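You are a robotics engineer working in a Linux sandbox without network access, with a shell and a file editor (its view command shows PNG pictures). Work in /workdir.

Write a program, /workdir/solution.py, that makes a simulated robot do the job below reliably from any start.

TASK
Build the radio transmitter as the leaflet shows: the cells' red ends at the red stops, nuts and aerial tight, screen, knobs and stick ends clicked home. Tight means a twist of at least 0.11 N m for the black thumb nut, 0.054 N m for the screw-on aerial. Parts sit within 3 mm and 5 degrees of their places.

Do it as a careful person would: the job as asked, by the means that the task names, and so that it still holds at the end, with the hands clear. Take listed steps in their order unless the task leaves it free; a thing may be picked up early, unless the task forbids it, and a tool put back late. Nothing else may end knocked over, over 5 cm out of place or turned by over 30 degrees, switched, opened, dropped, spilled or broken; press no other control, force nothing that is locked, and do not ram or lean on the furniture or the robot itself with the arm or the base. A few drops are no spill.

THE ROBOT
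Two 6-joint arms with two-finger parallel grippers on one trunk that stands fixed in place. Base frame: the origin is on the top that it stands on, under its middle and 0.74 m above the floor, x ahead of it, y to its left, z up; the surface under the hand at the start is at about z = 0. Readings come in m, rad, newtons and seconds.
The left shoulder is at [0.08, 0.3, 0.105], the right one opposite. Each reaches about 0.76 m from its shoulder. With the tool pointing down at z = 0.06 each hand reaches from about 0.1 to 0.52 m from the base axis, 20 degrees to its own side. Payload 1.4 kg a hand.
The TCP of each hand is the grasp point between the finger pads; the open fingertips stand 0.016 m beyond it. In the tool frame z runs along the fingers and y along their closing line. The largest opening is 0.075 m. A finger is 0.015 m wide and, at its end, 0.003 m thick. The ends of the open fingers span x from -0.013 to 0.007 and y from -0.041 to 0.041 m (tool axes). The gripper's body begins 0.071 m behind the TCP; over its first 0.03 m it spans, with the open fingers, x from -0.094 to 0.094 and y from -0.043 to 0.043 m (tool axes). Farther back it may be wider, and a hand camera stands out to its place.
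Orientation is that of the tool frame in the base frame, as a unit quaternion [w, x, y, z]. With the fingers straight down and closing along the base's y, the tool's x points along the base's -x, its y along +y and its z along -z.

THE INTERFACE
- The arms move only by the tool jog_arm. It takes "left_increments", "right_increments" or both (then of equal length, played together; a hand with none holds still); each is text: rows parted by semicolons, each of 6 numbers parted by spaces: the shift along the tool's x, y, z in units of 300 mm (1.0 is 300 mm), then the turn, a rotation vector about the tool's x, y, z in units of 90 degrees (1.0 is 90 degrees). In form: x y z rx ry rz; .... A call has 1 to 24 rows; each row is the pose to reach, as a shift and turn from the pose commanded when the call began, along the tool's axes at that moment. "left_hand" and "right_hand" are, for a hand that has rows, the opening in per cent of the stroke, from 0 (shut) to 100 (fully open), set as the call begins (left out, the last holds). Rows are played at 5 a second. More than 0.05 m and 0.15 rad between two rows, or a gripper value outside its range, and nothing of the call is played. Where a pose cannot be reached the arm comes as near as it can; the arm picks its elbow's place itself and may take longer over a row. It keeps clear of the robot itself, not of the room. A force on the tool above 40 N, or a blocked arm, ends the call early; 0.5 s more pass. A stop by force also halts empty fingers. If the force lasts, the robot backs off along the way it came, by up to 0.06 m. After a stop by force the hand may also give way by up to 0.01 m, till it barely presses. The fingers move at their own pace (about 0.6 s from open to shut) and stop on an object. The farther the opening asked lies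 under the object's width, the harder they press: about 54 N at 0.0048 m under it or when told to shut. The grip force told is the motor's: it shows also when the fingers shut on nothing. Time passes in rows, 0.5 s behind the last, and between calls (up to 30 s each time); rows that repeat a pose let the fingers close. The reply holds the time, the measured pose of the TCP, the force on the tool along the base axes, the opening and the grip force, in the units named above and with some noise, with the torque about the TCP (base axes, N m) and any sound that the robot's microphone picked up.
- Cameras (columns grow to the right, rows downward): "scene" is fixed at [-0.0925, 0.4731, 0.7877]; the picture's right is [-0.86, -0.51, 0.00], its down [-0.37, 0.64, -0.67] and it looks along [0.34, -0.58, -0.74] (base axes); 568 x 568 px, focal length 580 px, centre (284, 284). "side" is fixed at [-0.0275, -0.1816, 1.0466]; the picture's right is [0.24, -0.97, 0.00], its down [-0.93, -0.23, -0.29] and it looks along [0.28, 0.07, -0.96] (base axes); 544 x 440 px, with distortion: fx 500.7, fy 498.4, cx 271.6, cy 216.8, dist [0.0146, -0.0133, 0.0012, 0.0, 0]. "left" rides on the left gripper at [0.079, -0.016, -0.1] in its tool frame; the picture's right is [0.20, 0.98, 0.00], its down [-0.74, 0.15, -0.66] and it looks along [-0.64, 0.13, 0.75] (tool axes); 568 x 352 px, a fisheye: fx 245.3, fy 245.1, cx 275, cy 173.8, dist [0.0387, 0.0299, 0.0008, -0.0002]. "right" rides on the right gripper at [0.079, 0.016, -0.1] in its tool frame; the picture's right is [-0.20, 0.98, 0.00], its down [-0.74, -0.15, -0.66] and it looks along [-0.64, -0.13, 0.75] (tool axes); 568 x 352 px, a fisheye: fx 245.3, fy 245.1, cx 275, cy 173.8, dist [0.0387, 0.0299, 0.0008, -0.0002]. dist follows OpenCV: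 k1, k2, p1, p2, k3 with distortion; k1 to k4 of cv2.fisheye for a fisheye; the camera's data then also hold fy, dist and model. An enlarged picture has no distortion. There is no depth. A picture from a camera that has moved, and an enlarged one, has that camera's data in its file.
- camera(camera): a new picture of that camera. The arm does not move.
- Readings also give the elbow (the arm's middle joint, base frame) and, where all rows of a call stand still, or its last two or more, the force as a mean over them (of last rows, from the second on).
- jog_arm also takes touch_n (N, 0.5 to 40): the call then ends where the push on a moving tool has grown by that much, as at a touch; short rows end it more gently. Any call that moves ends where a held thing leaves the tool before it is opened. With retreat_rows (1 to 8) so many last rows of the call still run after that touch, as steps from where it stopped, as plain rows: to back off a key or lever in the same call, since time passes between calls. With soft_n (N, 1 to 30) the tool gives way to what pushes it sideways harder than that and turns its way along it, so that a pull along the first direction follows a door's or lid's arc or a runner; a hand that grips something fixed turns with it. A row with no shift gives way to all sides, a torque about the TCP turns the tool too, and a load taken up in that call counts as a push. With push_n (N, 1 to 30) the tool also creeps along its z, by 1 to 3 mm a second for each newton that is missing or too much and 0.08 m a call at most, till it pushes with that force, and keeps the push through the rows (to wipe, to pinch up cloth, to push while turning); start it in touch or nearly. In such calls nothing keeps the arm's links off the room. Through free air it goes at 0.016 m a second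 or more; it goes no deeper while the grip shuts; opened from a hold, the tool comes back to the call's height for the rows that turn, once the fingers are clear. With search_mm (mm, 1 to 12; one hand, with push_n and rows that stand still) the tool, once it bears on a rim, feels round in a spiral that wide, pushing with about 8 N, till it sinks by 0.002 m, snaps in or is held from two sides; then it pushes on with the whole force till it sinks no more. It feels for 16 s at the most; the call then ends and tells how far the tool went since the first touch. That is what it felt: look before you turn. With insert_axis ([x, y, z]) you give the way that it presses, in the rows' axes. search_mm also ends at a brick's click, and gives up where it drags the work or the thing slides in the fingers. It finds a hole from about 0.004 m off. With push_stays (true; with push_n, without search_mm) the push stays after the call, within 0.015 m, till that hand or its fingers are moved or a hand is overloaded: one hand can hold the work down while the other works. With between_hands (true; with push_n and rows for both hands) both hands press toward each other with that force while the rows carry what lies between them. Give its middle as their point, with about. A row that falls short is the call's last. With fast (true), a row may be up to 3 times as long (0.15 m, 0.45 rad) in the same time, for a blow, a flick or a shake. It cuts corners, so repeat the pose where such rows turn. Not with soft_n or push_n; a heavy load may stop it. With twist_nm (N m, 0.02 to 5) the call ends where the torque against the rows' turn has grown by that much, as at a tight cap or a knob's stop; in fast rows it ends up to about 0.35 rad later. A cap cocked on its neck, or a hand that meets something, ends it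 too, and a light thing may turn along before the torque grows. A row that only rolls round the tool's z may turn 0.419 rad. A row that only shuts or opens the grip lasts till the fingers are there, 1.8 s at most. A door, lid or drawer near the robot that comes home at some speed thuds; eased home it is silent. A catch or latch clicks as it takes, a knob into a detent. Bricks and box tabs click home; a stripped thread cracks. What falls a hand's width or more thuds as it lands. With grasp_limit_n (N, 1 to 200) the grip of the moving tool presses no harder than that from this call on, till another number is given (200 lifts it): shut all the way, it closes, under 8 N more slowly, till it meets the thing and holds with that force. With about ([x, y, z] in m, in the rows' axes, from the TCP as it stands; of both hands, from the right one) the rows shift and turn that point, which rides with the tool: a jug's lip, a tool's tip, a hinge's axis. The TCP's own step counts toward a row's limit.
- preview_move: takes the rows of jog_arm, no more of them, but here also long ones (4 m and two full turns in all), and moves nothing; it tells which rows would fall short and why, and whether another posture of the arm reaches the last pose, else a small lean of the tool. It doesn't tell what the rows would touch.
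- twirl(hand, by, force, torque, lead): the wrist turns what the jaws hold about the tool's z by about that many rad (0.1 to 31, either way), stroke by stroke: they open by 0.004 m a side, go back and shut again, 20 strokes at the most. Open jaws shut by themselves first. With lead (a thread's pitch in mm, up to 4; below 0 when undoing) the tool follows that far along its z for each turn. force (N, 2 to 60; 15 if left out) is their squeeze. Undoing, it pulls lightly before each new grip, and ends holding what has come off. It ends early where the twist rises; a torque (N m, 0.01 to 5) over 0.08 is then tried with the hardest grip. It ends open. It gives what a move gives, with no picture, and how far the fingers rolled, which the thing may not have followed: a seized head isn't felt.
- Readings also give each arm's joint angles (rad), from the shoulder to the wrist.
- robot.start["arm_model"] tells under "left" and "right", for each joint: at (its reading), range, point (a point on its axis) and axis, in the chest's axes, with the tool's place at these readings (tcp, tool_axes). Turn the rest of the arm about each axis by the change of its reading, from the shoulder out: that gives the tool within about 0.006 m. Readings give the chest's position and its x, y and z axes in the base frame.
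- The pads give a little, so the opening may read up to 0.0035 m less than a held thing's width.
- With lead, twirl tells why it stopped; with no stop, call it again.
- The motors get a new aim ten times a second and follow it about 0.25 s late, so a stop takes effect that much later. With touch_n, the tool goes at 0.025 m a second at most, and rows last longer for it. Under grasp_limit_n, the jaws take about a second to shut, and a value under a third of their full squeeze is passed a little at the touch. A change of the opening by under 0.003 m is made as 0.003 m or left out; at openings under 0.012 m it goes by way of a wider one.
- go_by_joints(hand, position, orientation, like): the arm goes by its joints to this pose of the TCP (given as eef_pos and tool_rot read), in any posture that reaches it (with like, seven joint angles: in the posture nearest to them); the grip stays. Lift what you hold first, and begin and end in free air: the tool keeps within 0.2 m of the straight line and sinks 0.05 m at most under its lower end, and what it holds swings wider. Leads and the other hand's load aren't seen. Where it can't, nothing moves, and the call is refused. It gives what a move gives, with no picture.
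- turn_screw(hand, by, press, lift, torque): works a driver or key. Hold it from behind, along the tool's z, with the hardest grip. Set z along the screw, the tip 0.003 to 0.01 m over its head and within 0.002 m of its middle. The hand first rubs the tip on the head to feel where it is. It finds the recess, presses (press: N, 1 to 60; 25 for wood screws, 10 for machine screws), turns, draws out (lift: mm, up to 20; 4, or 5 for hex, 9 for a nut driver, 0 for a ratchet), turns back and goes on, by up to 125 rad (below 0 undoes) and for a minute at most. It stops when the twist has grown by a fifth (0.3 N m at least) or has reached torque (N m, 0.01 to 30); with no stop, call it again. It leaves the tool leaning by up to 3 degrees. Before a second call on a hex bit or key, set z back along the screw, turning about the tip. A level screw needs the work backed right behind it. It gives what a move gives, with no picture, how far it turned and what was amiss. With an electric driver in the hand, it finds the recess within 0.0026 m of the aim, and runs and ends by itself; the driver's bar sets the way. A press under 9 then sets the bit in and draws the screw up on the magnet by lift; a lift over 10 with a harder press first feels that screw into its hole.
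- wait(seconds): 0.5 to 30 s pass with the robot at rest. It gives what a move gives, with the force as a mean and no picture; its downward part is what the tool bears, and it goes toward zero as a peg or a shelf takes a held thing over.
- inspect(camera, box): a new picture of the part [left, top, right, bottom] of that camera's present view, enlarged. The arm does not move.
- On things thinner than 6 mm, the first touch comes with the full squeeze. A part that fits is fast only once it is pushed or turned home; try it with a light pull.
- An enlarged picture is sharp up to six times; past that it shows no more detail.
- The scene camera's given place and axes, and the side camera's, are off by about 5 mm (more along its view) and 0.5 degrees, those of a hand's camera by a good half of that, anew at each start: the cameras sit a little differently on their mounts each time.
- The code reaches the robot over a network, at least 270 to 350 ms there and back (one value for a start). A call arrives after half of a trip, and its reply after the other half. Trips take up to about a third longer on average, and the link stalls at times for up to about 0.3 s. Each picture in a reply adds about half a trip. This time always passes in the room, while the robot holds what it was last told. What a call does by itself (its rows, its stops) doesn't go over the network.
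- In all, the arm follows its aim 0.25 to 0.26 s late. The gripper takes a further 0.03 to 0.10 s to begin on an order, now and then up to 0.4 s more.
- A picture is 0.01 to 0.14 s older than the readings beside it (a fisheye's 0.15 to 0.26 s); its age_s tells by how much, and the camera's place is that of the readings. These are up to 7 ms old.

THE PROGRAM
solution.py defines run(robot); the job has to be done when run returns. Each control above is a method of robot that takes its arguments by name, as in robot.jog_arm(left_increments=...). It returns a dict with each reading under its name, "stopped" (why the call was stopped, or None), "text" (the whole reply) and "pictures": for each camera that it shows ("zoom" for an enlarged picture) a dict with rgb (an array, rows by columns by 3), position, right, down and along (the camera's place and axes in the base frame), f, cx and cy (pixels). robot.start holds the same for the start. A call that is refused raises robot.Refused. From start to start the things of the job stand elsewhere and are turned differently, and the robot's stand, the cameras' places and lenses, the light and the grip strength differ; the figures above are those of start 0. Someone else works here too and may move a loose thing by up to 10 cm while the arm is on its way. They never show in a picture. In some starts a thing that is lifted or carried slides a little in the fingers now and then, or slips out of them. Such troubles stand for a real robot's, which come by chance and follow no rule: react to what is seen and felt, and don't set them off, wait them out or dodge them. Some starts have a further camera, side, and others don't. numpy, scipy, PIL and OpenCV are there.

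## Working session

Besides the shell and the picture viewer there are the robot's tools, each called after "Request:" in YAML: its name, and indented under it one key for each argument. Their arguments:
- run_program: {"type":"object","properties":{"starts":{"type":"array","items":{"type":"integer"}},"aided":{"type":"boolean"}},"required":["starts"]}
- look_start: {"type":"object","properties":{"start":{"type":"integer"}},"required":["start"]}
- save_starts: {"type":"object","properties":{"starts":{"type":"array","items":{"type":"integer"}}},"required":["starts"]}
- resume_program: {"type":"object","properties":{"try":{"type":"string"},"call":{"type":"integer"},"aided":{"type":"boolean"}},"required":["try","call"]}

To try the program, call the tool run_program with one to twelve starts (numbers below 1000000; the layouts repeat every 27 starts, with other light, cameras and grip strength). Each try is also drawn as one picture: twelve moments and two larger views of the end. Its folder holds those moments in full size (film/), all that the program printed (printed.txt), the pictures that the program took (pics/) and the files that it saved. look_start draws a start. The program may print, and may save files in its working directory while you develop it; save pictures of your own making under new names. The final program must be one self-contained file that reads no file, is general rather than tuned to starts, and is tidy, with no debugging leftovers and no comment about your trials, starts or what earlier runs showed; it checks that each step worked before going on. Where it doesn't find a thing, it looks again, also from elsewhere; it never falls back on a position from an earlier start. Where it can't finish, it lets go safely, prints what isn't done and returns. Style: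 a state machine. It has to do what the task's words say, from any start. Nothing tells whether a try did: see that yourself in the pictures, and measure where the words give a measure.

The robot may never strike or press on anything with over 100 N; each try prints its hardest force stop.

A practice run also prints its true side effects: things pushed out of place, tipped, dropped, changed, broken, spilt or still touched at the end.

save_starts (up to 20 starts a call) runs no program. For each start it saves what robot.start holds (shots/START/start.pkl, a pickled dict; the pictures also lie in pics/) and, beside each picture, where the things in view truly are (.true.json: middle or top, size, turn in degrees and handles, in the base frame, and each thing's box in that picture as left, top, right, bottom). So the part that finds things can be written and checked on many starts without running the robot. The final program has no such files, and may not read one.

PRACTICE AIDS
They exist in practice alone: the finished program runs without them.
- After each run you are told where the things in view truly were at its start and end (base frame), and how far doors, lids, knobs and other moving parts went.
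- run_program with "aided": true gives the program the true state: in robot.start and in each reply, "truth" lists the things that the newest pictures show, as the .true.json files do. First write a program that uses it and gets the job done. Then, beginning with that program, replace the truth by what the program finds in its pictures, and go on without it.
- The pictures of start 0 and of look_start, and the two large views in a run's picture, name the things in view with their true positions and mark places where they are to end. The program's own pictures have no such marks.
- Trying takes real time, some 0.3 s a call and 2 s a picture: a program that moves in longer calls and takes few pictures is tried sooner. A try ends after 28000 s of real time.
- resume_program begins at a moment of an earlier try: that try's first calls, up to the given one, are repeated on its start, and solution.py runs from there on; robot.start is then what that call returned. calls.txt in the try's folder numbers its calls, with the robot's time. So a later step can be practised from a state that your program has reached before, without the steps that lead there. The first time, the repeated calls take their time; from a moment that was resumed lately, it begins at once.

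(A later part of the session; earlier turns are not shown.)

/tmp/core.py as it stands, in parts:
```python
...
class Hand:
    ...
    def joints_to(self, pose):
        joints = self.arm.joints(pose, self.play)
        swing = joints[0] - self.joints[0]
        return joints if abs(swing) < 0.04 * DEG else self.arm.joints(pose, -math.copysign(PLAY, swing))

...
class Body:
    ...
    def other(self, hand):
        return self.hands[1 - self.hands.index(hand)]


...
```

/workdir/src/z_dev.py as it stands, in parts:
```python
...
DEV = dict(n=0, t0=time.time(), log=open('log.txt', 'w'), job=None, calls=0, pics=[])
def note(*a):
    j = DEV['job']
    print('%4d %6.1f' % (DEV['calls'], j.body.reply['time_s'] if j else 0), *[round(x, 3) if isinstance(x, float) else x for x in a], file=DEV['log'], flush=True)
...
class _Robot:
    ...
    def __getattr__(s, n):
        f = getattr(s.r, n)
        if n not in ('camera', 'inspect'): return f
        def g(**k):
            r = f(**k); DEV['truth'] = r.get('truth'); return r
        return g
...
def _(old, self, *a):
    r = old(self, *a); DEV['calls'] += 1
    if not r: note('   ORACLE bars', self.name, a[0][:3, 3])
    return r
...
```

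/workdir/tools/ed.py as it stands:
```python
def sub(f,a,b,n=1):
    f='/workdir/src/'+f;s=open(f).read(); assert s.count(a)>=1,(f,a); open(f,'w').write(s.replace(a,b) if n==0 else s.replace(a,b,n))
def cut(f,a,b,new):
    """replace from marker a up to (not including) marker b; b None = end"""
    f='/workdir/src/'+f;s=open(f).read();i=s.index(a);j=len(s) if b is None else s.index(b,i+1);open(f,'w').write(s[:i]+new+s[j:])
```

```bash
cd /workdir; cat src/h_plan.py; grep -n "def reaches" -A22 src/g_hand.py; sed -n 288,304p src/m_job.py; grep ORACLE runs/028_start243/log.txt | cut -c1-100 | awk '{$1="";$2="";print}' | sort | uniq -c
```

```text
# ---------------------------------------------------------------- choosing grips, places and ways

LIFT = 0.045


class Stance:
    """A hand at a part: the grip, the part's pose as it is held, the opening round it, and how awkward it all is."""

    def __init__(self, hand, grip, part, opening, cost):
        self.hand, self.grip, self.part, self.opening, self.cost = hand, grip, part, opening, cost
        self.tool = part @ grip.pose
        self.away = -self.tool[:3, 2] if grip.rough else UP


class Planner:
    """Answers questions of reach and room for one state of the table; barred lists stances that have failed."""

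    def __init__(self, hands, relief, barred=()):
        self.hands, self.relief, self.barred = hands, relief, barred

    @staticmethod
    def bones(frames):
        """Points along the arm from the middle of the upper arm to the motor that stands out from the wrist."""
        shoulder, elbow, wrist, neck = (frames[link, :, :3, 3] for link in (1, 2, 3, 4))
        bend = elbow + frames[2, :, :3, 0] * FOREARM[0] + frames[2, :, :3, 2] * 0.06
        motor = neck - frames[3, :, :3, 0] * WRIST_MOTOR
        return np.stack([(shoulder + elbow) / 2, elbow, bend, (2 * bend + wrist) / 3, (bend + 2 * wrist) / 3, wrist, neck, motor], 1)

    @staticmethod
    def own_room(frames, body):
        """How far the points of the hand are from the middle of the arm's own upper arm."""
        shoulder, upper = frames[1, :, None, :3, 3], frames[1, :, None, :3, 2]
        along = np.clip(((body - shoulder) * upper).sum(2, keepdims=True), 0, UPPER_ARM)
        return norm(body - shoulder - along * upper).min(1)

    def arm_room(self, frames):
        return self.relief.over(self.relief.wide, self.bones(frames)) - 0.045

    def elbow_room(self, frames, body):
        """How far the points of the hand keep outside the zone round the robot that its controller may forbid."""
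        feet = [norm(body - hand.foot + 0.01 * UP).min(1) for hand in self.hands]
        return np.minimum(self.own_room(frames, body) - 0.048, np.min(feet, 0) - 0.066)

    def opening_at(self, hand, tool, grip):
        """The opening that leaves the hand most room at that pose, and a cost for how little that is."""
        relief, width, best = self.relief, grip.width, (None, np.inf)
        frames = hand.arm.links(hand.arm.joints(tool))
        for spare in (10 * MM, 7 * MM) if grip.rough else (14 * MM, 8 * MM, 4 * MM):
            opening = min(width + spare, STROKE)
            body = carry(tool, HAND_BODY.at(opening))
            ends = carry(tool, np.vstack([FINGER_ENDS.at(between) for between in (width, (width + opening) / 2, opening + MM)]))
            if relief.over(relief.exact, ends) > 0.2 * MM and relief.over(relief.fine, body) > 2 * MM and self.arm_room(frames)[0] > 0:
                elbow_room = self.elbow_room(frames, np.vstack([body[::3], ends[::40]])[None])[0]
                headroom = relief.over(relief.coarse, body)
                cost = (25 * (14 * MM - spare) + 0.4 * (relief.over(relief.fine, ends) < 0.2 * MM)
                        + 0.6 * (headroom < 5 * MM) + 70 * max(0.015 - elbow_room, 0))
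                if elbow_room > -0.015 and headroom > -0.04:
                    best = min(best, (opening, cost), key=lambda pair: pair[1])
            if best[1] < 0.2:
                break
        return best

    def is_barred(self, hand, tool):
        return any(stance.hand is hand and norm(gap(stance.tool, tool) * [1, 1, 1, 0.04, 0.04, 0.04]) < 6 * MM for stance in self.barred)

    def stances(self, kind, grips, pose, lift, most_lean=52 * DEG, least_room=0.06, push=0.0):
        """For each hand and grip, the best stance at a part from which it can be lifted that far and given that push."""
        found, parts = {}, kind.spins(pose)
        tools = parts[None] @ np.array([grip.pose for grip in grips])[:, None]
        leans = np.arccos(np.clip(-tools[..., 2, 2], -1, 1))
        raised = tools.copy()
        raised[..., 2, 3] += lift
        for hand in self.hands:
            joints = hand.arm.joints(np.stack([tools, raised]).reshape(-1, 4, 4)).reshape((2,) + leans.shape + (6,))
            room = hand.arm.room(joints).min(0)
            costs = 0.3 * leans + 0.06 * np.abs(joints[0, ..., 5]) + 4 * np.maximum(0.3 - room, 0)
            if push:
                strain = strain_for(joints[0].reshape(-1, 6), -push * UP).reshape(joints[0].shape)
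                costs += 30 * np.maximum(0.04 - joint_room(joints[0] + strain), 0)
            costs[(room < least_room) | (leans > most_lean) | (np.abs(tools[..., 2, 1]) > 0.3)] = np.inf
            for number, grip in enumerate(grips):
                best = None
                for spin in np.argsort(costs[number]):
                    cost = costs[number, spin] + grip.cost
                    if cost >= (best.cost if best else np.inf):
                        break
                    opening, tightness = self.opening_at(hand, tools[number, spin], grip)
                    if cost + tightness < (best.cost if best else np.inf) and not self.is_barred(hand, tools[number, spin]):
                        best = Stance(hand, grip, parts[spin], opening, cost + tightness)
                if best:
                    found[hand, grip] = best
        return found

    def granted(self, stances, most=None):
        """The easiest of the stances; of those near an arm's foot, only such as the robot's controller allows."""
        allowed = ((key, stance) for key, stance in sorted(stances.items(), key=lambda item: item[1].cost)
                   if min(norm((stance.tool[:3, 3] - hand.foot)[:2]) for hand in self.hands) > 0.16 or stance.hand.reaches(stance.tool))
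        return dict(itertools.islice(allowed, most))

    def free_spots(self, radius, count):
        """Well-spread points within easy reach that have that much bare table round them."""
        bare = cv2.distanceTransform((self.relief.coarse[::2, ::2] < 2 * MM).astype(np.uint8), cv2.DIST_L2, 5) * 4 * MM
        points = np.stack(np.indices(bare.shape), 2) * 4 * MM + Relief.CORNER
        reach = np.array([norm(points - hand.foot[:2]) for hand in self.hands])
        merit = (np.minimum(bare, radius + 0.05) - 0.3 * np.maximum(np.abs(reach - 0.29).min(0) - 0.05, 0)
                 - 0.2 * np.maximum(reach.max(0) - 0.38, 0))
        merit[(bare < radius) | (points[..., 0] < 0.1) | (reach.min(0) > 0.46)] = -np.inf
        spots = []
        while len(spots) < count and merit.max() > -np.inf:
            spots.append(points[np.unravel_index(merit.argmax(), merit.shape)])
            merit[norm(points - spots[-1]) < 0.06] = -np.inf
        return spots

    def transfer(self, thing, goals):
        """The stances to take and to leave a part with, on the easiest way to one of the goal stances."""
        kind, pose = thing.kind, thing.rested
        here = self.granted(self.stances(kind, kind.grips, pose, LIFT))
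        ways = {key: (stance.cost, stance) for key, stance in goals.items()}

        def easiest():
            return min(((here[key].cost + ways[key][0], here[key], ways[key][1]) for key in here if key in ways),
                       key=lambda way: way[0], default=(np.inf, None, None))

        if easiest()[0] > 1.8 and goals:
            grips = kind.grips
            if abs(pose[2, 2]) < 0.7 and kind.rough_grips and min([9] + [stance.cost for stance in here.values()]) > 1.2:
                here.update(self.granted(self.stances(kind, kind.rough_grips, pose, LIFT), 8))
                grips = grips + list({grip: None for _, grip in here if grip.rough})
            stops = self.stops(thing, grips)
            for stop in stops * 4:
                onward = [stance.cost + ways[key][0] for key, stance in stop.items() if key in ways and not stance.grip.rough]
                for key, stance in stop.items() if onward else ():
                    cost = min(onward) + stance.cost + 1
                    if cost < ways.get(key, (np.inf,))[0]:
                        ways[key] = cost, stance
        return easiest()[1:]

    def stops(self, thing, grips):
        """The stances at places on the table where the part could be set down on its way."""
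        kind = thing.kind
        rests = [rest for rest in kind.stances if rest is kind.stances[0] or thing.pose[2, 2] < 0.7 and abs(rest[2, 2]) < 0.7]
        stops = []
        for spot in self.free_spots(kind.size / 2 + 8 * MM, 9):
            for rest in rests:
                lying = abs(rest[2, 2]) < 0.7
                for yaw in np.arange(0, 360 if lying else 360 / (kind.turns or 8), 45) * DEG:
                    stops.append(self.stances(kind, grips if lying else kind.grips, frame(rot_z(yaw), [*spot, 0]) @ rest, LIFT,
                                              least_room=0.16))
        return stops

    def leeway(self, hand, path, opening, margin):
        """How much room the arm and its load have to spare at rows of joint angles; below zero it isn't enough."""
        frames = hand.arm.links(path)
        points = [HAND_BODY.at(opening)[::2], HAND_ROUGH.at(opening)]
        if hand.load:
            points.append(carry(hand.in_hand, hand.load.shape.points[::12]))
        points = np.vstack(points) @ frames[6, :, :3, :3].transpose(0, 2, 1) + frames[6, :, None, :3, 3]
        other = hand.body.other(hand)
        theirs = np.vstack([self.bones(other.arm.links(other.joints))[0], carry(other.pose, HAND_BODY.at(other.opening)[::16]),
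                            carry(other.pose, HAND_ROUGH.at(other.opening)[::16])])
        apart = cKDTree(theirs).query(np.concatenate([points[:, ::8], self.bones(frames)], 1), distance_upper_bound=0.1)[0].min(1)
        return np.min([self.relief.over(self.relief.coarse, points) - margin, self.arm_room(frames),
                       self.elbow_room(frames, points[:, ::3]) + 0.018 - 2 * min(margin, 0.01), apart - 0.06,
                       0.2 * (hand.arm.room(path) - 0.02)], 0)

    def turning(self, hand, part, grip, opening):
        """The postures of the longest clear stroke that turns a part clockwise about its axis, through the present one."""
        angles = np.arange(-30, 31) * 0.14
        path, lifted = (hand.arm.joints(np.array([part @ frame(rot_z(-angle), height * UP) @ grip.pose for angle in angles]), hand.play)
                        for height in (0, 0.022))
        frames = hand.arm.links(path)
        body = HAND_BODY.at(opening) @ frames[6, :, :3, :3].transpose(0, 2, 1) + frames[6, :, None, :3, 3]
        room = np.min([self.relief.over(self.relief.fine, body), self.arm_room(frames), self.elbow_room(frames, body[:, ::3]) - 5 * MM], 0)
        clear = ((room >= min(room[30], 0)) & (hand.arm.room(path) > 0.035) & (hand.arm.room(lifted) > 0)
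                 & (np.abs(path[:, 5] - path[30, 5] - angles) < 1.5))
        before, after = (np.logical_and.accumulate(side).sum() for side in (clear[29::-1], clear[31:]))
        return path[30 - before:31 + after]

    def raised(self, hand, pose, opening, margin, away=UP):
        """The joint angles on the way straight up from a pose till the hand is clear, or as clear as it gets."""
        path = hand.arm.joints(np.array([shifted(pose, height * away) for height in np.arange(0, 0.13, 0.01)]))
        path = path[:max(np.logical_and.accumulate(hand.arm.room(path) > 0.03).sum(), 1)]
        return list(path[:np.minimum(self.leeway(hand, path, opening, margin), 0).argmax() + 1])

    def passable(self, hand, path, opening, margin):
        """Whether a path is clear, once it has left a tight place in which it may begin."""
        leeway = np.minimum(self.leeway(hand, path, opening, margin), 0)
        return leeway[-1] == 0 and (leeway >= np.maximum.accumulate(leeway) - 2 * MM).all()

    def route(self, hand, pose, opening):
        """Waypoints from where the hand is to a pose: up, across by the joints, and down."""
        for margin in (0.02, 0.01, 4 * MM):
            up, down = self.raised(hand, hand.pose, opening, margin), self.raised(hand, pose, opening, margin)[::-1]
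            start, end = up[-1], down[0]
            for via in self.detours(start, end) if self.passable(hand, end[None], opening, margin) else ():
                corners = [start] + via + [end]
                path = np.vstack([np.linspace(a, b, int(np.abs(b - a).sum() / 0.06) + 2) for a, b in zip(corners, corners[1:])])
                if all(self.passable(hand, part, opening, margin) for part in (np.vstack([path[::5], end]), path)):
                    return up[2:-1:2] + up[1:][-1:] + via + down[:-1:2] + down[-1:]
        return None

    @staticmethod
    def detours(start, end):
        yield []
        for lift in (0.15, 0.3, 0.5):
            yield [(start + end) / 2 - [0, lift, 0, 0, 0, 0]]
            yield [joints - [0, lift, 0, 0, 0, 0] for joints in (start, end)]
        for folded in ([0.1, 1.5, 1.2, 0], [-0.1, 1.7, 1.3, 0], [0.3, 1.1, 1.3, 0], [-0.4, 2.0, 1.0, 0]):
            for roll in ((start[5], end[5]), (start[5], start[5]), (end[5], end[5]), (0, 0)):
                yield [np.r_[joints[0], folded, turn] for joints, turn in zip((start, end), roll)]
        chance = np.random.default_rng(0)
        for _ in range(40):
            yield [(start + end) / 2 + chance.normal(0, [0.3, 0.3, 0.3, 0.3, 0.4, 0.7]) - [0, 0.25, 0, 0, 0, 0]]
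79:    def reaches(self, pose):
80-        """Whether the robot's controller lets the hand take that pose, with a little to spare."""
81-        self.take_aim()
82-        spare = 1.5 * MM * (unit((self.foot - pose[:3, 3]) * [1, 1, 0]) - UP)
83-        rows = self.rows(self.aim, np.linspace(self.aim, self.joints_to(shifted(pose, spare)), 5)[1:])
84-        return "no clear posture" not in self.body.robot.preview_move(**rows)["text"]
85-
86-    def send(self, aims, opening=None, **options):
87-        """Plays rows of aims for the motors, and tells why they were stopped, if they were."""
88-        self.take_aim()
89-        if opening is not None:
90-            options[self.name + "_hand"] = float(np.clip(100 * opening / STROKE, 0, 100))
91-        aims = in_rows([self.aim, *aims], 0.049, 0.42 if options.get("fast") else 0.147)
92-        for first in range(0, len(aims), 24):
93-            rows = np.array(aims[first:first + 24])
94-            reply = self.body.call("jog_arm", **self.rows(self.aim, rows), **options)
95-            stopped = reply["stopped"] or "out of reach" * ("out of reach" in reply["text"])
96-            self.aim = None if stopped else rows[-1]
97-            if self.load and self.opening < self.grip.least - 6 * MM:
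98-                raise Slip
99-            if stopped:
100-                return stopped
101-        return None
        step = self.step
        return self.seated[step.on].pose @ inverse(step.on.seat) @ step.seat if step.on else self.back.pose @ step.seat

    def goals(self, planner):
        """The stances in which the next part can be put in."""
        step = self.step
        stances = planner.stances(step.kind, step.kind.grips, shifted(self.seat, step.short * UP), step.rise + 0.012,
                                  most_lean=(10 if step.push or step.twist else 25) * DEG, least_room=0.04, push=step.push)
        for stance in stances.values() if step.twist else ():
            stance.cost += 0.22 * max(17 - len(planner.turning(stance.hand, stance.part, stance.grip, stance.opening)), 0)
        return stances

    def choose(self):
        """Picks the next step's part, and how to bring it to its seat."""
        if not self.steps:
            return self.withdraw
        kind = self.step.kind
      1   ORACLE bars left [ 0.1 -0.11 0.02]
      4   ORACLE bars left [ 0.11 -0.11 0.02]
      2   ORACLE bars left [ 0.15 -0.28 0.02]
      1   ORACLE bars left [ 0.17 -0.09 0.02]
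      6   ORACLE bars left [ 0.18 -0.09 0.02]
      3   ORACLE bars left [ 0.19 -0.09 0.02]
      1   ORACLE bars left [ 0.24 -0.06 0.02]
      6   ORACLE bars left [ 0.25 -0.06 0.02]
      3   ORACLE bars left [ 0.26 -0.06 0.02]
```

```bash
cd /workdir; cat src/g_hand.py; cat tools/plan.py; sed -n 1,75p src/e_arm.py
```

```text
# ---------------------------------------------------------------- moving and looking with a hand

class Slip(Exception):
    """The load has left the fingers."""


class Hand:
    """One arm with its gripper and camera. All poses here are true ones, not the motors' readings."""

    def __init__(self, body, name, side):
        self.body, self.name, self.side = body, name, side
        self.origin = np.array([0.06, 0.3 * side, 0.105])
        self.joints, self.aim, self.sag, self.play = None, None, np.zeros(6), 0.0
        self.load, self.in_hand, self.anchor, self.grip = None, None, None, None
        self.cast = np.ones(3, np.float32)
        self.read(body.reply)
        self.lens = Picture(body.reply["pictures"][name])
        self.arm = Arm(self.origin, inverse(self.reading) @ self.lens.pose)

    def read(self, reply):
        w, x, y, z = reply[self.name + "_tool_rot"]
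        self.reading = frame(Rotation.from_quat([x, y, z, w]).as_matrix(), reply[self.name + "_eef_pos"])
        self.opening = reply[self.name + "_opening"]
        self.swing_to(joints_for(shifted(self.reading, -self.origin)))

    def swing_to(self, joints):
        if self.joints is not None:
            self.play = float(np.clip(self.play + self.joints[0] - joints[0], -PLAY, PLAY))
        self.joints = joints

    @property
    def foot(self):
        return self.arm.stand()[:3, 3]

    @property
    def pose(self):
        return self.arm.links(self.joints, self.play)[6, 0]

    @property
    def eye(self):
        return self.pose @ self.arm.camera()

    def fingers(self):
        """The fingers as things that hide others."""
        pose = self.pose
        return [(solids, pose @ frame(None, [0, side * self.opening / 2, 0])) for side, solids in FINGER_SOLIDS.items()]

    def bones(self, whole=True):
        """Points along the middle of the arm up to its elbow, or of the whole arm and its hand."""
        frames = self.arm.links(self.joints)[:, 0]
        shoulder, elbow, wrist = frames[1:4, :3, 3]
        corners = [shoulder * [1, 1, 0.4], shoulder, elbow]
        if whole:
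            corners += [carry(frames[2], [FOREARM[0], 0, 0.06]), wrist, carry(frames[3], [-WRIST_MOTOR, 0, WRIST]),
                        *carry(frames[6], np.array([[-44, 0, -150], [55, 0, -105], [-50, 0, -70], [-20, 0, -30]]) * MM)]
        return np.vstack([np.linspace(start, end, 6) for start, end in zip(corners, corners[1:])])

    def joints_to(self, pose):
        joints = self.arm.joints(pose, self.play)
        swing = joints[0] - self.joints[0]
        return joints if abs(swing) < 0.04 * DEG else self.arm.joints(pose, -math.copysign(PLAY, swing))

    def take_aim(self):
        """Tells the motors to stay where they are, so that their aim is known again."""
        if self.aim is None:
            self.aim, reply = self.joints, self.body.reply
            with contextlib.suppress(self.body.robot.Refused):
                self.body.call("go_by_joints", hand=self.name, position=reply[self.name + "_eef_pos"],
                               orientation=reply[self.name + "_tool_rot"], like=reply[self.name + "_joint angles"])

    def rows(self, start, joints):
        """The text of the rows that lead from one posture through the others."""
        steps = inverse(chain(start)[6, 0]) @ chain(joints)[6]
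        numbers = np.c_[steps[:, :3, 3] / 0.3, rotvec(steps[:, :3, :3]) / (np.pi / 2)]
        return {self.name + "_increments": ";".join(" ".join(f"{n:.6f}" for n in row) for row in numbers)}

    def reaches(self, pose):
        """Whether the robot's controller lets the hand take that pose, with a little to spare."""
        self.take_aim()
        spare = 1.5 * MM * (unit((self.foot - pose[:3, 3]) * [1, 1, 0]) - UP)
        rows = self.rows(self.aim, np.linspace(self.aim, self.joints_to(shifted(pose, spare)), 5)[1:])
        return "no clear posture" not in self.body.robot.preview_move(**rows)["text"]

    def send(self, aims, opening=None, **options):
        """Plays rows of aims for the motors, and tells why they were stopped, if they were."""
        self.take_aim()
        if opening is not None:
            options[self.name + "_hand"] = float(np.clip(100 * opening / STROKE, 0, 100))
        aims = in_rows([self.aim, *aims], 0.049, 0.42 if options.get("fast") else 0.147)
        for first in range(0, len(aims), 24):
            rows = np.array(aims[first:first + 24])
            reply = self.body.call("jog_arm", **self.rows(self.aim, rows), **options)
            stopped = reply["stopped"] or "out of reach" * ("out of reach" in reply["text"])
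            self.aim = None if stopped else rows[-1]
            if self.load and self.opening < self.grip.least - 6 * MM:
                raise Slip
            if stopped:
                return stopped
        return None

    def aims_for(self, path, force=0.0):
        """The motors' aims that take the joints along a path while the tool bears down with a force, in N."""
        earlier = np.vstack([[self.joints] * 4, path])[:len(path)]
        if len(path) > 4:
            self.swing_to(earlier[-1])
        return list(path + lead_for(path - earlier) - self.sag + strain_for(path, -force * UP))

    def follow(self, path, opening=None, rest=0, free=True):
        """Takes the joints along a path; in free air it also learns how far they sag."""
        self.take_aim()
        aims = self.aims_for(path)
        stopped = self.send(aims + aims[-1:] * rest, opening)
        if free and not stopped:
            miss = self.joints - path[-1]
            self.sag = self.sag + 0.12 * np.clip(miss, -2 * TRAIL, 2 * TRAIL)
            if np.abs(miss).max() > 1.5 * DEG:
                self.aim = None
        return stopped

    def stroke(self, path, opening, force=0.0, **options):
        """Opens or shuts the fingers, then takes the joints along a path."""
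        self.take_aim()
        return self.send([self.aim] + self.aims_for(path, force), opening, **options)

    def travel(self, waypoints, opening=None):
        """Goes by the joints through the waypoints, and tells whether it got to the last."""
        stopped = self.follow(np.array(in_rows([self.joints, *waypoints], 0.043, 0.135)), opening, 1)
        return not stopped and np.abs(self.joints - waypoints[-1]).max() < 4 * DEG

    def glide(self, pose, stride=0.02, free=True):
        """Goes straight toward the pose, and gives the step that is left to it."""
        start = self.pose
        step = gap(pose, start)
        count = int(max(norm(step[:3]) / stride, norm(step[3:]) / 0.1)) + 1
        path = [self.arm.joints(nudged(start, step * share), self.play) for share in np.arange(1, count) / count]
        self.follow(np.array(path + [self.joints_to(pose)]), rest=count > 1, free=free)
        return gap(pose, self.pose)

    def settle(self, pose, within=0.5 * MM, tries=4, free=True):
        """Takes up what the soft joints have left of the way to the pose."""
        step = gap(pose, self.pose)
        for _ in range(tries):
            square = norm(step[3:]) < 0.5 * DEG
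            if norm(step[:3] * [1, 1, 0.6]) < within and square:
                break
            self.glide(shifted(self.pose, step[:3]) if square else pose, free=free)
            step = gap(pose, self.pose)
        return step

    def press(self, force, rows=3):
        """Bears down on what is under the tool with that force, in N; with none it just stands there."""
        self.take_aim()
        aim = self.joints - self.sag + strain_for(self.joints, -force * UP)
        return self.send([*np.linspace(self.aim, aim, rows + 1)[1:], aim])

    def set_opening(self, opening, rows=2, **options):
        self.take_aim()
        return self.send([self.aim] * rows, opening, **options)

    def picture(self, points, margin=0.0):
        """A picture enlarged to the points and a margin in m round them."""
        self.lens.pose = self.eye
        points = np.atleast_2d(points)
        pixels = np.clip(self.lens.project(points), 0, self.lens.size)
        margin *= self.lens.focal[0] / norm(points.mean(0) - self.lens.pose[:3, 3])
        side = np.clip(np.ptp(pixels, axis=0).max() + 2 * margin, 64, 300)
        corner = np.clip((pixels.min(0) + pixels.max(0) - side) / 2, 0, self.lens.size - side)
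        box = [int(n) for n in (*corner, *(corner + side))]
        data = self.body.robot.inspect(camera=self.name, box=box)["pictures"]["zoom"]
        picture = Picture(data)
        picture.pose, picture.hand, picture.joints, picture.play = self.eye, self, self.joints, self.play
        picture.tool, picture.fingers, picture.cast = self.pose, self.fingers(), self.cast
        picture.bones = np.vstack([self.bones(False), self.body.other(self).bones()])
        return picture


class Body:
    """The robot's two hands, its last reply, and how many clicks it has heard."""

    def __init__(self, robot):
        self.robot, self.reply, self.clicks = robot, robot.start, 0
        self.hands = [Hand(self, "left", 1), Hand(self, "right", -1)]

    def call(self, control, **arguments):
        self.reply = getattr(self.robot, control)(**arguments)
        heard = self.reply["text"].partition("heard:")[2]
        self.clicks += "snap" in heard or "click" in heard
        for hand in self.hands:
            hand.read(self.reply)
        return self.reply

    def overview(self, camera):
        """A picture from one of the fixed cameras."""
        picture = Picture(self.robot.camera(camera=camera)["pictures"][camera])
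        picture.hand, picture.joints, picture.fingers, picture.cast = None, None, [], np.ones(3, np.float32)
        picture.bones = np.vstack([hand.bones() for hand in self.hands])
        return picture

    def other(self, hand):
        return self.hands[1 - self.hands.index(hand)]
"""plan.py layout|checkpoint ... : walks through the steps with the planner alone"""
import sys,os,pickle,time,types
sys.path.insert(0,'/tmp');sys.path.insert(0,'/workdir/tools')
from core import *
from layouts import truth
np.set_printoptions(precision=2,suppress=True,linewidth=200)
NAMED={k.name:k for k in list(globals().values()) if isinstance(k,Kind)}
Hand.reaches=lambda s,p:True
def make(arg):
    n=int(arg) if arg.isdigit() else int(arg.split('start')[1].split('/')[0])%27
    j=Job(types.SimpleNamespace(start=pickle.load(open(f'/workdir/shots/{n}/start.pkl','rb'))));c=j.chart
    for h in j.body.hands: h.joints=np.array([.1*h.side,-.1,1.6,1.4,0,0])
    if not arg.isdigit():
        ck=pickle.load(open(arg,'rb'))
        for h,a in zip(j.body.hands,ck['arms']): h.arm.mount,h.arm.errors=a[:2]
        c=j.chart=j.blank_chart()
        j.things+=[Thing(NAMED[a],b,d) for a,b,d,_ in ck['things']];j.steps[:]=[STEPS[i] for i in ck['steps']];j.seated.update({STEPS[s]:j.things[t] for s,t in ck['seated'].items()})
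        c.bare,c.explained=(np.unpackbits(x)[:c.x.size].reshape(c.x.shape)>0 for x in ck['chart'][:2]);c.wall=ck['chart'][2];c.update(j.things);return j
    T=j.things
    for t in truth(n):
        m=t['name'];k=[v for w,v in(('back',BACK),('face',FACE),('board',BOARD),('screen',SCREEN),('cell',CELL),('toggle',TOGGLE),('module',MODULE),('red',RED_GIMBAL),('blue',BLUE_GIMBAL),('nut',NUT),('knob',KNOB),('stick end',STICK_END)) if w in m][0]
        T.append(Thing(k,frame(rot_z(t['yaw']*DEG)@rot_y(np.pi/2),t['centre']) if k is CELL else frame(rot_z(t['yaw']*DEG),t['centre'][:2]+[0])@k.stances[k is STICK_END],.004))
    rng=np.random.default_rng(n);WALL=min([t.middle[1]-.11 for t in T]+[-.43]);FOOT=max([t.middle[0]+t.kind.size*.4+.02 for t in T if abs(t.middle[1])<.2]+[.5])
    for k in KINDS:
        while k is not TRAY and sum(t.kind is k for t in T)<k.count:
            p=rng.uniform([.1,WALL+.08],[.46,.1]);t=Thing(k,frame(rot_z(rng.uniform(0,7)),[*p,0])@k.stances[k in(STICK_END,AERIAL)],.004)
            if all(norm(t.middle-o.middle)>.03+(o.kind.size+k.size)*.45 for o in T) and .12<norm(p-[.06,-.3])<.5: T.append(t)
    c.bare=(c.y>WALL)&(c.x>-.05)&(c.x<.72)&~((c.x>FOOT)&(abs(c.y)<.17));c.update(T);return j
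def walk(j,verbose=False):
    out,hops,slow=[],0,0
    for step in list(j.steps):
        if not j.loose(step.kind): out.append('MISSING '+step.kind.name);j.steps.pop(0);continue
        j.thing=t=min(j.loose(step.kind),key=lambda t:norm(t.middle-j.back.middle));at=t.middle;trail=[]
        for hop in range(6):
            t0=time.process_time();P=j.planner(t);goals=j.goals(P);a,b=P.transfer(t,goals);slow=max(slow,time.process_time()-t0)
            if a is None: out.append('%s@%s %s here%d seat%s'%(step.kind.name,t.middle[:2],'NOWAY' if goals else 'NOSEAT',len(P.stances(t.kind,t.kind.grips,t.rested,LIFT)),j.seat[:2,3]));break
            trail.append('%s%d%s(%.1f,%.1f)'%(a.hand.name[0],a.grip.lean,'r'*a.grip.rough,a.cost,b.cost))
            if b in goals.values(): break
            t.pose=b.part;hops+=1
        else: out.append('LOOP %s %s'%(step.kind.name,trail))
        if verbose or (a and max(a.cost,b.cost)>2): out.append('%s@%s %s'%(step.kind.name,at[:2],' '.join(trail)))
        t.pose=j.seat;j.seated[j.steps.pop(0)]=t
    return 'hops %d slow %.1f'%(hops,slow),out
if __name__=='__main__':
    for arg in sys.argv[1:]:
        if arg!='-v': r=walk(make(arg),'-v' in sys.argv);print(arg.split('/')[-3:][0],r[0],*r[1],sep=' | ',flush=True)


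# ---------------------------------------------------------------- the arms and how far their readings are off

SHOULDER, UPPER_ARM, FOREARM, WRIST, TOOL = 0.02, 0.264, (-0.06, 0, 0.245), 0.074, (0.044, 0, 0.1664)
LINKS = ((2, (0, 0, 0)), (1, (SHOULDER, 0, 0)), (1, (0, 0, UPPER_ARM)), (1, FOREARM), (0, (0, 0, WRIST)), (2, (0, 0, 0)))
LIMITS = np.array([[-2.58, 2.58], [-1.536, 2.059], [0.035, 3.054], [-1.536, 1.536], [-1.536, 1.536], [-2.059, 2.059]])
MASSES = ((1, 1.47, (0, 0, 0.13)), (2, 1.0, (-0.05, 0, 0.12)), (3, 0.47, (0, 0, 0.05)), (4, 0.4, (0, 0, 0.02)),
          (5, 0.7, (0.01, 0, 0.07)))
STIFFNESS = np.array([80, 80, 80, 9, 9, 9])
TRAIL = np.array([0.16, 0.36, 0.23, 0.17, 0.21, 0.25]) * DEG
PLAY, WRIST_MOTOR = 0.1 * DEG, 0.058


def chain(joints):
    """The frames of the six links and of the tool, seen from the arm's foot, for rows of joint angles."""
    joints = np.atleast_2d(joints)
    frames = np.tile(np.eye(4), (7, len(joints), 1, 1))
    for number, (axis, offset) in enumerate(LINKS):
        first, second, step = (axis + 1) % 3, (axis + 2) % 3, frames[number]
        step[:, first, first] = step[:, second, second] = np.cos(joints[:, number])
        step[:, second, first] = np.sin(joints[:, number])
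        step[:, first, second] = -step[:, second, first]
        step[:, :3, 3] = offset
        if number:
            frames[number] = frames[number - 1] @ step
    frames[6] = frames[5] @ frame(None, TOOL)
    return frames


def joint_axes(frames):
    return np.array([frames[number, :, :3, axis] for number, (axis, _) in enumerate(LINKS)])


def weight_torques(frames):
    torques = np.zeros(frames.shape[1:2] + (6,))
    axes = joint_axes(frames)
    for link, mass, centre in MASSES:
        lever = frames[link, :, :3, :3] @ centre + frames[link, :, :3, 3] - frames[:link + 1, :, :3, 3]
        moment = lever[..., 0] * axes[:link + 1, :, 1] - lever[..., 1] * axes[:link + 1, :, 0]
        torques[:, :link + 1] += 9.81 * mass * moment.T
    return torques


def joints_for(poses):
    """The joint angles for tool poses seen from the arm's foot; the arm is stretched where one is too far."""
    x, y, z = np.moveaxis(poses[..., :3, 3] - poses[..., :3, :3] @ TOOL, -1, 0)
    swing = np.arctan2(y, x)
    cos, sin = np.cos(swing)[..., None], np.sin(swing)[..., None]
    ahead, aside = cos * poses[..., 0, :3] + sin * poses[..., 1, :3], cos * poses[..., 1, :3] - sin * poses[..., 0, :3]
    pitch = np.arctan2(ahead[..., 2], poses[..., 2, 2]) % (2 * np.pi)
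    out, up = np.hypot(x, y) - SHOULDER - WRIST * np.sin(pitch), z - WRIST * np.cos(pitch)
    forearm = math.hypot(FOREARM[0], FOREARM[2])
    bend = np.arccos(np.clip((out ** 2 + up ** 2 - UPPER_ARM ** 2 - forearm ** 2) / (2 * UPPER_ARM * forearm), -1, 1))
    shoulder = np.arctan2(out, up) - np.arctan2(forearm * np.sin(bend), UPPER_ARM + forearm * np.cos(bend))
    elbow = bend + math.atan2(-FOREARM[0], FOREARM[2])
    return np.stack([swing, shoulder, elbow, pitch - shoulder - elbow, -np.arcsin(np.clip(aside[..., 2], -1, 1)),
                     np.arctan2(aside[..., 0], aside[..., 1])], -1)


def joint_room(joints):
    """How far, in rad, the arm is from a joint's stop or from being stretched."""
    return np.minimum(np.minimum(joints - LIMITS[:, 0], LIMITS[:, 1] - joints).min(-1), (joints[..., 2] - 0.45) / 2)


def lead_for(swing):
    """How far a motor's aim has to lie past its goal to make up for the friction, after so long a swing."""
    lead = 0
    for _ in range(8):
        lead = TRAIL * np.tanh(0.8 * (swing + lead) / TRAIL)
    return lead


def strain_for(joints, force):
    """How far the motors' aims have to lie past the joints for the tool to press with a force, and with no torque."""
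```

```bash
cd /workdir; ls runs/028_start243; sed -n '248,254p' runs/028_start243/calls.txt | cut -c1-600; grep -n 'travel left\|travel right' runs/028_start243/log.txt | awk '$2>=140 || 1' | cut -c1-140 | sed -n '28,60p'; cat tools/oracle.py | head -40
```

```text
calls.txt
chart040.png
ck
film
film.png
fits
log.txt
pics
printed.txt
solution.py
248 425.6 s inspect
249 427.6 s jog_arm
250 427.9 s preview_move
251 429.2 s jog_arm
252 429.5 s preview_move
253 434.1 s jog_arm
254 434.4 s preview_move
55:  67  137.0    travel right 1 q [-0.74  0.03  1.53  1.36  0.31 -1.16] left [-1.27  0.44  0.73 -0.09  0.09  0.04]
56:  69  140.3    travel right 2 q [-0.34  0.17  1.69  0.78  0.81 -1.77] left [ 0.92 -1.2   0.15 -0.22 -0.06 -0.11]
57:  71  146.2    travel right 3 q [-1.85 -0.51  1.72  1.3   0.05 -1.76] left [ 1.94 -0.06 -0.14 -0.29 -0.7   0.43]
58:  73  152.3    travel right 2 q [ 0.78  0.26  1.63  0.83  0.82 -1.84] left [ 0.21  0.82 -0.91 -0.45  0.1   0.04]
59:  75  155.2    travel right 1 q [ 1.01 -0.49  2.15  1.34  0.68 -1.79] left [-0.28 -0.23 -0.88 -0.52  0.09  0.78]
60:  77  158.0    travel right 1 q [ 1.34 -0.2   1.73  1.32  0.39 -1.26] left [-0.77 -3.93 -0.81 -0.35  0.25 -0.05]
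61:  79  162.2    travel right 1 q [ 0.03  0.    1.74  1.15  0.77 -1.31] left [ 0.49 -0.97  3.39  0.14 -0.61 -0.45]
62:  81  165.1    travel left 1 q [ 0.75 -0.29  1.57  1.38  0.56 -0.48] left [-1.07 -2.41 -1.03 -0.81  0.47 -0.05]
63:  83  167.9    travel left 1 q [-0.33 -0.38  1.7   1.33 -0.08 -1.66] left [ 1.01  0.41 -1.15  0.07  0.31  0.29]
64:  85  171.6    travel left 1 q [ 0.21  0.1   1.66  1.32  0.73 -1.87] left [-0.81 -0.95  0.05 -0.2   0.08 -0.22]
65:  87  175.8    travel left 1 q [ 1.39  0.19  1.33  1.28  0.27 -1.  ] left [-0.29 -1.97  0.36  0.02 -0.09  0.13]
66:  89  181.1    travel left 1 q [-0.5  -0.09  1.65  1.3   0.54 -1.23] left [ 1.32 -0.17  0.87 -0.02 -0.34  0.23]
67:  91  184.3    travel left 1 q [-0.11  0.52  0.79  1.41  0.34 -1.56] left [ 2.54  1.68 -0.28  0.09 -0.32  0.11]
68:  93  188.4    travel left 1 q [ 1.09 -0.1   1.73  1.31  0.22 -1.29] left [ 0.3   2.21 -2.54 -0.36  0.12 -0.  ]
86:  98  224.4    travel left 2 q [-0.25  0.46  1.47  0.93 -0.09 -0.18] left [ 2.42  1.39  2.62  0.05 -0.03  0.19]
92: 103  228.7    travel left 3 q [-0.24  0.46  1.43  0.95 -0.1  -0.18] left [ 0.23 -0.07 -2.33  0.06  0.23 -0.04]
103: 111  241.9    travel left 5 q [-1.16 -0.12  2.09  1.25 -0.39 -1.64] left [-0.04  1.35 -2.69 -0.25 -0.2   0.03]
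126: 127  263.5    travel left 3 q [ 0.71 -0.09  1.6   1.39  0.    0.  ] left [-0.56 -2.38  0.96  0.13  0.17 -0.3 ]
127: 131  268.3    travel right 2 q [ 0.57  0.16  1.8   1.09 -0.02 -1.06] left [0.66 0.49 0.43 0.09 0.01 0.21]
138: 139  281.5    travel right 4 q [ 1.29  0.66  1.04  1.33 -0.03  0.84] left [ 1.5  -0.12 -2.46 -0.14  0.08 -0.06]
169: 162  310.6    travel right 3 q [ 0.44 -0.17  2.11  0.93 -0.32 -0.98] left [-1.24 -0.51 -0.98 -0.3  -0.01 -0.16]
180: 170  323.9    travel right 5 q [1.37 0.6  1.14 1.05 0.25 0.91] left [-0.49 -0.63 -0.89 -0.22 -0.06 -0.26]
206: 197  353.8    travel right 2 q [-0.75 -0.39  2.42  1.34 -0.19  0.53] left [ 0.42  0.71 -0.54  0.1   0.21 -0.93]
218: 212  366.5    travel right 1 q [-0.68 -0.02  2.26  1.38 -0.15  0.67] left [-2.31 -1.34  1.42 -0.05 -0.18  0.41]
234: 221  381.3    travel right 6 q [-0.03  0.18  2.15  0.95 -0.54  1.57] left [-2.92  0.4  -0.28  0.17  0.19  0.23]
243: 233  402.9    travel right 6 q [ 0.57  0.09  1.88  1.07 -0.03 -0.94] left [-1.88  0.17 -0.94 -0.24  0.05  0.05]
255: 242  416.9    travel right 7 q [ 0.91  0.29  1.79  0.95 -0.03  0.16] left [-1.4  -0.4  -1.58 -0.42  0.    0.33]
272: 257  436.5    travel right 4 q [ 0.9   0.26  1.65  1.12 -0.03  0.15] left [-2.48  0.25 -5.22 -0.38  0.27 -0.03]
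284: 266  450.8    travel right 7 q [ 1.2  -0.23  2.33  0.92 -0.04  1.23] left [-0.95 -2.16 -0.92 -0.82  0.28  0.31]
313: 287  481.8    travel right 4 q [ 1.19 -0.26  2.18  1.1  -0.03  1.22] left [-1.2  -1.33 -3.96 -0.48  0.18  0.21]
324: 295  494.2    travel right 7 q [ 0.94  0.    2.13  0.91 -0.03  0.97] left [-0.58  0.19 -0.71  0.15  0.15 -0.15]
361: 320  539.2    travel right 4 q [ 0.94 -0.03  1.99  1.07 -0.03  0.97] left [-0.62 -1.8  -3.47 -0.39  0.11 -0.15]
371: 327  550.3    travel right 7 q [ 0.83  0.25  1.86  0.94 -0.04  0.85] left [ 0.72 -0.4  -0.03 -0.09 -0.01 -0.03]
import sys,re,pickle;sys.path.insert(0,'/tmp')
from core import *
np.set_printoptions(precision=2,suppress=True,linewidth=200)
D=pickle.load(open('/workdir/runs/018_start4/oracle.pkl','rb'))
FL,FR=np.array([.06,.3,.105]),np.array([.06,-.3,.105])
def parts(q,foot,op):
    f=chain(q)[:,0].copy();f[:,:3,3]+=foot;sh,el,wr,ne=(f[i,:3,3] for i in(1,2,3,4));be=el+f[2,:3,0]*FOREARM[0]+f[2,:3,2]*.06;L=lambda a,b:np.linspace(a,b,25)
    return dict(base=L(foot*[1,1,0],foot),upper=L(sh,el),fore=np.vstack([L(el,be),L(be,wr)]),wrist=L(wr,ne),hand=carry(f[6],np.vstack([HAND_BODY.at(op),HAND_ROUGH.at(op)])))
if __name__=='__main__':
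  rows=[]
  for qL,oL,oR,path,t in D:
    m=re.search(r'\(row (\d+): ([^;]*);',t);A=parts(qL,FL,oL);T={k:cKDTree(v) for k,v in A.items()}
    def ds(q):
        B=parts(q,FR,oR);return {a+'>'+b:T[b].query(B[a])[0].min()*1e3 for a in('fore','wrist','hand') for b in A}
    if m and 'other arm' in m.group(2):
        r=int(m.group(1))-1
        if r>4: d=ds(path[r]);e=ds(path[r-1]);k=sorted(d,key=d.get)[:3];rows.append((round(qL[0],1),'HIT',' '.join('%s %.0f(%.0f)'%(x,d[x],e[x]) for x in k)))
    elif m: rows.append((round(qL[0],1),'oth',m.group(2)))
    elif t!='refused':
        d=ds(path[-1]);k=sorted(d,key=d.get)[:2];rows.append((round(qL[0],1),'ok',' '.join('%s %.0f'%(x,d[x]) for x in k)))
  import collections;print(collections.Counter(r[:2] for r in rows))
  for p in(.1,.9,1.3):
    for r in [r for r in rows if r[0]==p and r[1]=='HIT'][:13]: print(*r)
    for r in sorted([r for r in rows if r[0]==p and r[1]=='ok'],key=lambda r:float(r[2].split()[1]))[:5]: print(*r)
```

```bash
cd /workdir; ls runs/028_start243/ck | tr '\n' ' '; PYTHONPATH=tools python - <<'E'
from ed import *
sub('z_dev.py',"""    if not r: note('   ORACLE bars', self.name, a[0][:3, 3])""","""    if not r: note('   ORACLE bars', self.name, a[0][:3, 3], 'from', self.joints, 'to', self.joints_to(a[0]), 'other', self.body.other(self).joints, DEV.get('preview', '').replace('\\n', ' ')[:330])""")
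sub('z_dev.py',"""        if n not in ('camera', 'inspect'): return f
        def g(**k):
            r = f(**k); DEV['truth'] = r.get('truth'); return r""","""        if n not in ('camera', 'inspect', 'preview_move'): return f
        def g(**k):
            r = f(**k)
            if n == 'preview_move': DEV['preview'] = r['text']
            else: DEV['truth'] = r.get('truth')
            return r""")
E
cat > /tmp/stop.py <<'E'
DEV['stop'] = lambda j, s: DEV['calls'] > 254
E
bash tools/build.sh src/z_dev.py /tmp/stop.py; echo /workdir/runs/028_start243/ck/0249.pkl > resume.txt; sed -n '246,250p' runs/028_start243/calls.txt
```

```text
0094.pkl 0099.pkl 0126.pkl 0158.pkl 0186.pkl 0201.pkl 0228.pkl 0249.pkl 0251.pkl 0253.pkl 0273.pkl 0275.pkl 0277.pkl 0279.pkl 0281.pkl 0283.pkl 0302.pkl 0304.pkl 0306.pkl 0308.pkl 0310.pkl 0312.pkl 0314.pkl 0316.pkl 0334.pkl 0336.pkl 0338.pkl 0340.pkl 0342.pkl 0344.pkl 0346.pkl 0364.pkl 0366.pkl 0368.pkl 0388.pkl 0406.pkl 0424.pkl 0426.pkl 0444.pkl 0446.pkl 0448.pkl 2744 solution.py
246 423.5 s jog_arm
247 425.3 s jog_arm
248 425.6 s inspect
249 427.6 s jog_arm
250 427.9 s preview_move
```

Request:
resume_program:
  try: "028_start243"
  call: 248
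  aided: true

```text
start 243: the program ran to its end; ended at 439 s after 13 calls; force stops 0; side effects: none; picture: runs/029_start243/film.png
truly, at the start (base frame, m): transmitter back shell middle [0.172, 0.077, 0.026], turned -153.0 degrees; transmitter face shell middle [0.392, 0.077, 0.019], turned 92.0 degrees; main board middle [0.469, 0.205, 0.019], turned 176.0 degrees; radio module middle [0.347, -0.427, 0.023], turned 154.0 degrees; red stick gimbal middle [0.364, -0.088, 0.025], turned 10.0 degrees; toggle unit middle [0.17, -0.354, 0.026], turned 164.0 degrees; green round cell middle [0.152, -0.281, 0.009], turned 106.0 degrees; blue stick gimbal middle [0.249, 0.284, 0.025], turned -97.0 degrees; toggle unit middle [0.464, -0.289, 0.026], turned -157.0 degrees; green round cell middle [0.298, -0.179, 0.013], turned -95.0 degrees; display screen middle [0.35, -0.168, 0.01], turned -84.0 degrees; black thumb nut middle [0.323, -0.307, 0.009], turned -97.0 degrees; silver stick end middle [0.238, -0.37, 0.007], turned 10.0 degrees; yellow knob middle [0.468, -0.126, 0.008], turned 91.0 degrees; black thumb nut middle [0.26, -0.414, 0.009], turned -72.0 degrees; silver stick end middle [0.172, -0.527, 0.007], turned -44.0 degrees
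truly, at the end (base frame, m): transmitter back shell middle [0.172, 0.077, 0.026], turned -153.0 degrees; transmitter face shell middle [0.392, 0.077, 0.019], turned 92.0 degrees; main board middle [0.16, 0.102, 0.033], turned -153.0 degrees; radio module middle [0.347, -0.427, 0.023], turned 154.0 degrees; red stick gimbal middle [0.364, -0.088, 0.025], turned 10.0 degrees; toggle unit middle [0.17, -0.354, 0.026], turned 164.0 degrees; green round cell middle [0.258, -0.056, 0.009], turned 46.0 degrees; blue stick gimbal middle [0.249, 0.284, 0.025], turned -97.0 degrees; toggle unit middle [0.464, -0.289, 0.026], turned -157.0 degrees; green round cell middle [0.178, 0.142, 0.02], turned -153.0 degrees; display screen middle [0.16, 0.102, 0.026], turned -152.0 degrees; black thumb nut middle [0.323, -0.307, 0.009], turned -97.0 degrees; silver stick end middle [0.238, -0.37, 0.007], turned 10.0 degrees; yellow knob middle [0.468, -0.126, 0.008], turned 91.0 degrees; black thumb nut middle [0.26, -0.414, 0.009], turned -72.0 degrees; yellow knob middle [0.272, -0.256, 0.008], turned -157.0 degrees
```

```bash
cd /workdir; grep ORACLE runs/029_start243/log.txt | cut -c1-700; grep -h ORACLE runs/028_start2{44,46,47,49,50,57,60}/log.txt | cut -c1-100 | head -40
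```

```text
 252  428.8    ORACLE bars left [ 0.25 -0.06  0.02] from [ 0.7  -0.09  1.59  1.4   0.    0.  ] to [-0.95  0.57  1.51  1.12 -0.04 -1.75] other [ 0.91  0.29  1.75  0.99 -0.03  0.15] left hand would fall short: row 4 (row 4: the arm would meet the other arm; short by 0.128 m and 0.052 rad; no clear posture reaches the last pose from here)
 254  430.4    ORACLE bars left [ 0.26 -0.06  0.02] from [ 0.7  -0.09  1.59  1.4   0.    0.  ] to [-0.93  0.57  1.51  1.11 -0.04 -1.74] other [ 0.91  0.29  1.75  0.99 -0.03  0.15] left hand would fall short: row 4 (row 4: the arm would meet the other arm; short by 0.122 m and 0.052 rad; no clear posture reaches the last pose from here)
 649 1250.5    ORACLE bars left [ 0.12 -0.23  0.02]
 650 1250.5    ORACLE bars left [ 0.13 -0.23  0.02]
 657 1250.5    ORACLE bars left [ 0.13 -0.23  0.02]
 658 1250.5    ORACLE bars left [ 0.12 -0.23  0.02]
 341  561.8    ORACLE bars left [0.18 0.24 0.03]
 342  561.8    ORACLE bars left [0.18 0.24 0.03]
 370  650.5    ORACLE bars left [ 0.16 -0.19  0.03]
 375  650.5    ORACLE bars left [ 0.15 -0.19  0.03]
 377  650.5    ORACLE bars left [ 0.16 -0.19  0.03]
 378  650.5    ORACLE bars left [ 0.15 -0.19  0.03]
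 380  650.5    ORACLE bars left [ 0.16 -0.19  0.03]
 381  650.5    ORACLE bars left [ 0.16 -0.19  0.03]
 696 1250.6    ORACLE bars right [ 0.1  -0.45  0.02]
 111  244.7    ORACLE bars left [0.15 0.33 0.02]
 669 1298.9    ORACLE bars right [ 0.13 -0.22  0.02]
 245  441.2    ORACLE bars left [0.12 0.2  0.04]
 263  448.4    ORACLE bars right [ 0.14 -0.29  0.02]
 264  448.4    ORACLE bars right [ 0.14 -0.29  0.03]
 266  448.4    ORACLE bars right [ 0.14 -0.3   0.03]
 267  448.4    ORACLE bars right [ 0.14 -0.3   0.02]
 268  448.4    ORACLE bars right [ 0.14 -0.29  0.02]
 269  448.4    ORACLE bars right [ 0.14 -0.31  0.02]
 270  448.4    ORACLE bars right [ 0.14 -0.3   0.03]
 271  448.4    ORACLE bars right [ 0.15 -0.28  0.02]
 272  448.4    ORACLE bars left [ 0.15 -0.29  0.02]
 277  448.4    ORACLE bars right [ 0.14 -0.3   0.02]
 278  448.4    ORACLE bars right [ 0.14 -0.29  0.02]
 281  448.4    ORACLE bars right [ 0.14 -0.3   0.02]
 292  471.1    ORACLE bars right [ 0.14 -0.29  0.02]
 293  471.1    ORACLE bars right [ 0.14 -0.29  0.03]
 294  471.1    ORACLE bars right [ 0.14 -0.3   0.03]
 295  471.1    ORACLE bars right [ 0.14 -0.3   0.02]
 296  471.1    ORACLE bars right [ 0.14 -0.29  0.02]
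 297  471.1    ORACLE bars right [ 0.15 -0.28  0.02]
 298  471.1    ORACLE bars right [ 0.14 -0.31  0.02]
 299  471.1    ORACLE bars right [ 0.14 -0.3   0.03]
 300  471.1    ORACLE bars left [ 0.15 -0.29  0.02]
 302  471.1    ORACLE bars right [ 0.14 -0.3   0.02]
 305  471.1    ORACLE bars right [ 0.14 -0.29  0.02]
 307  471.1    ORACLE bars right [ 0.14 -0.3   0.03]
```

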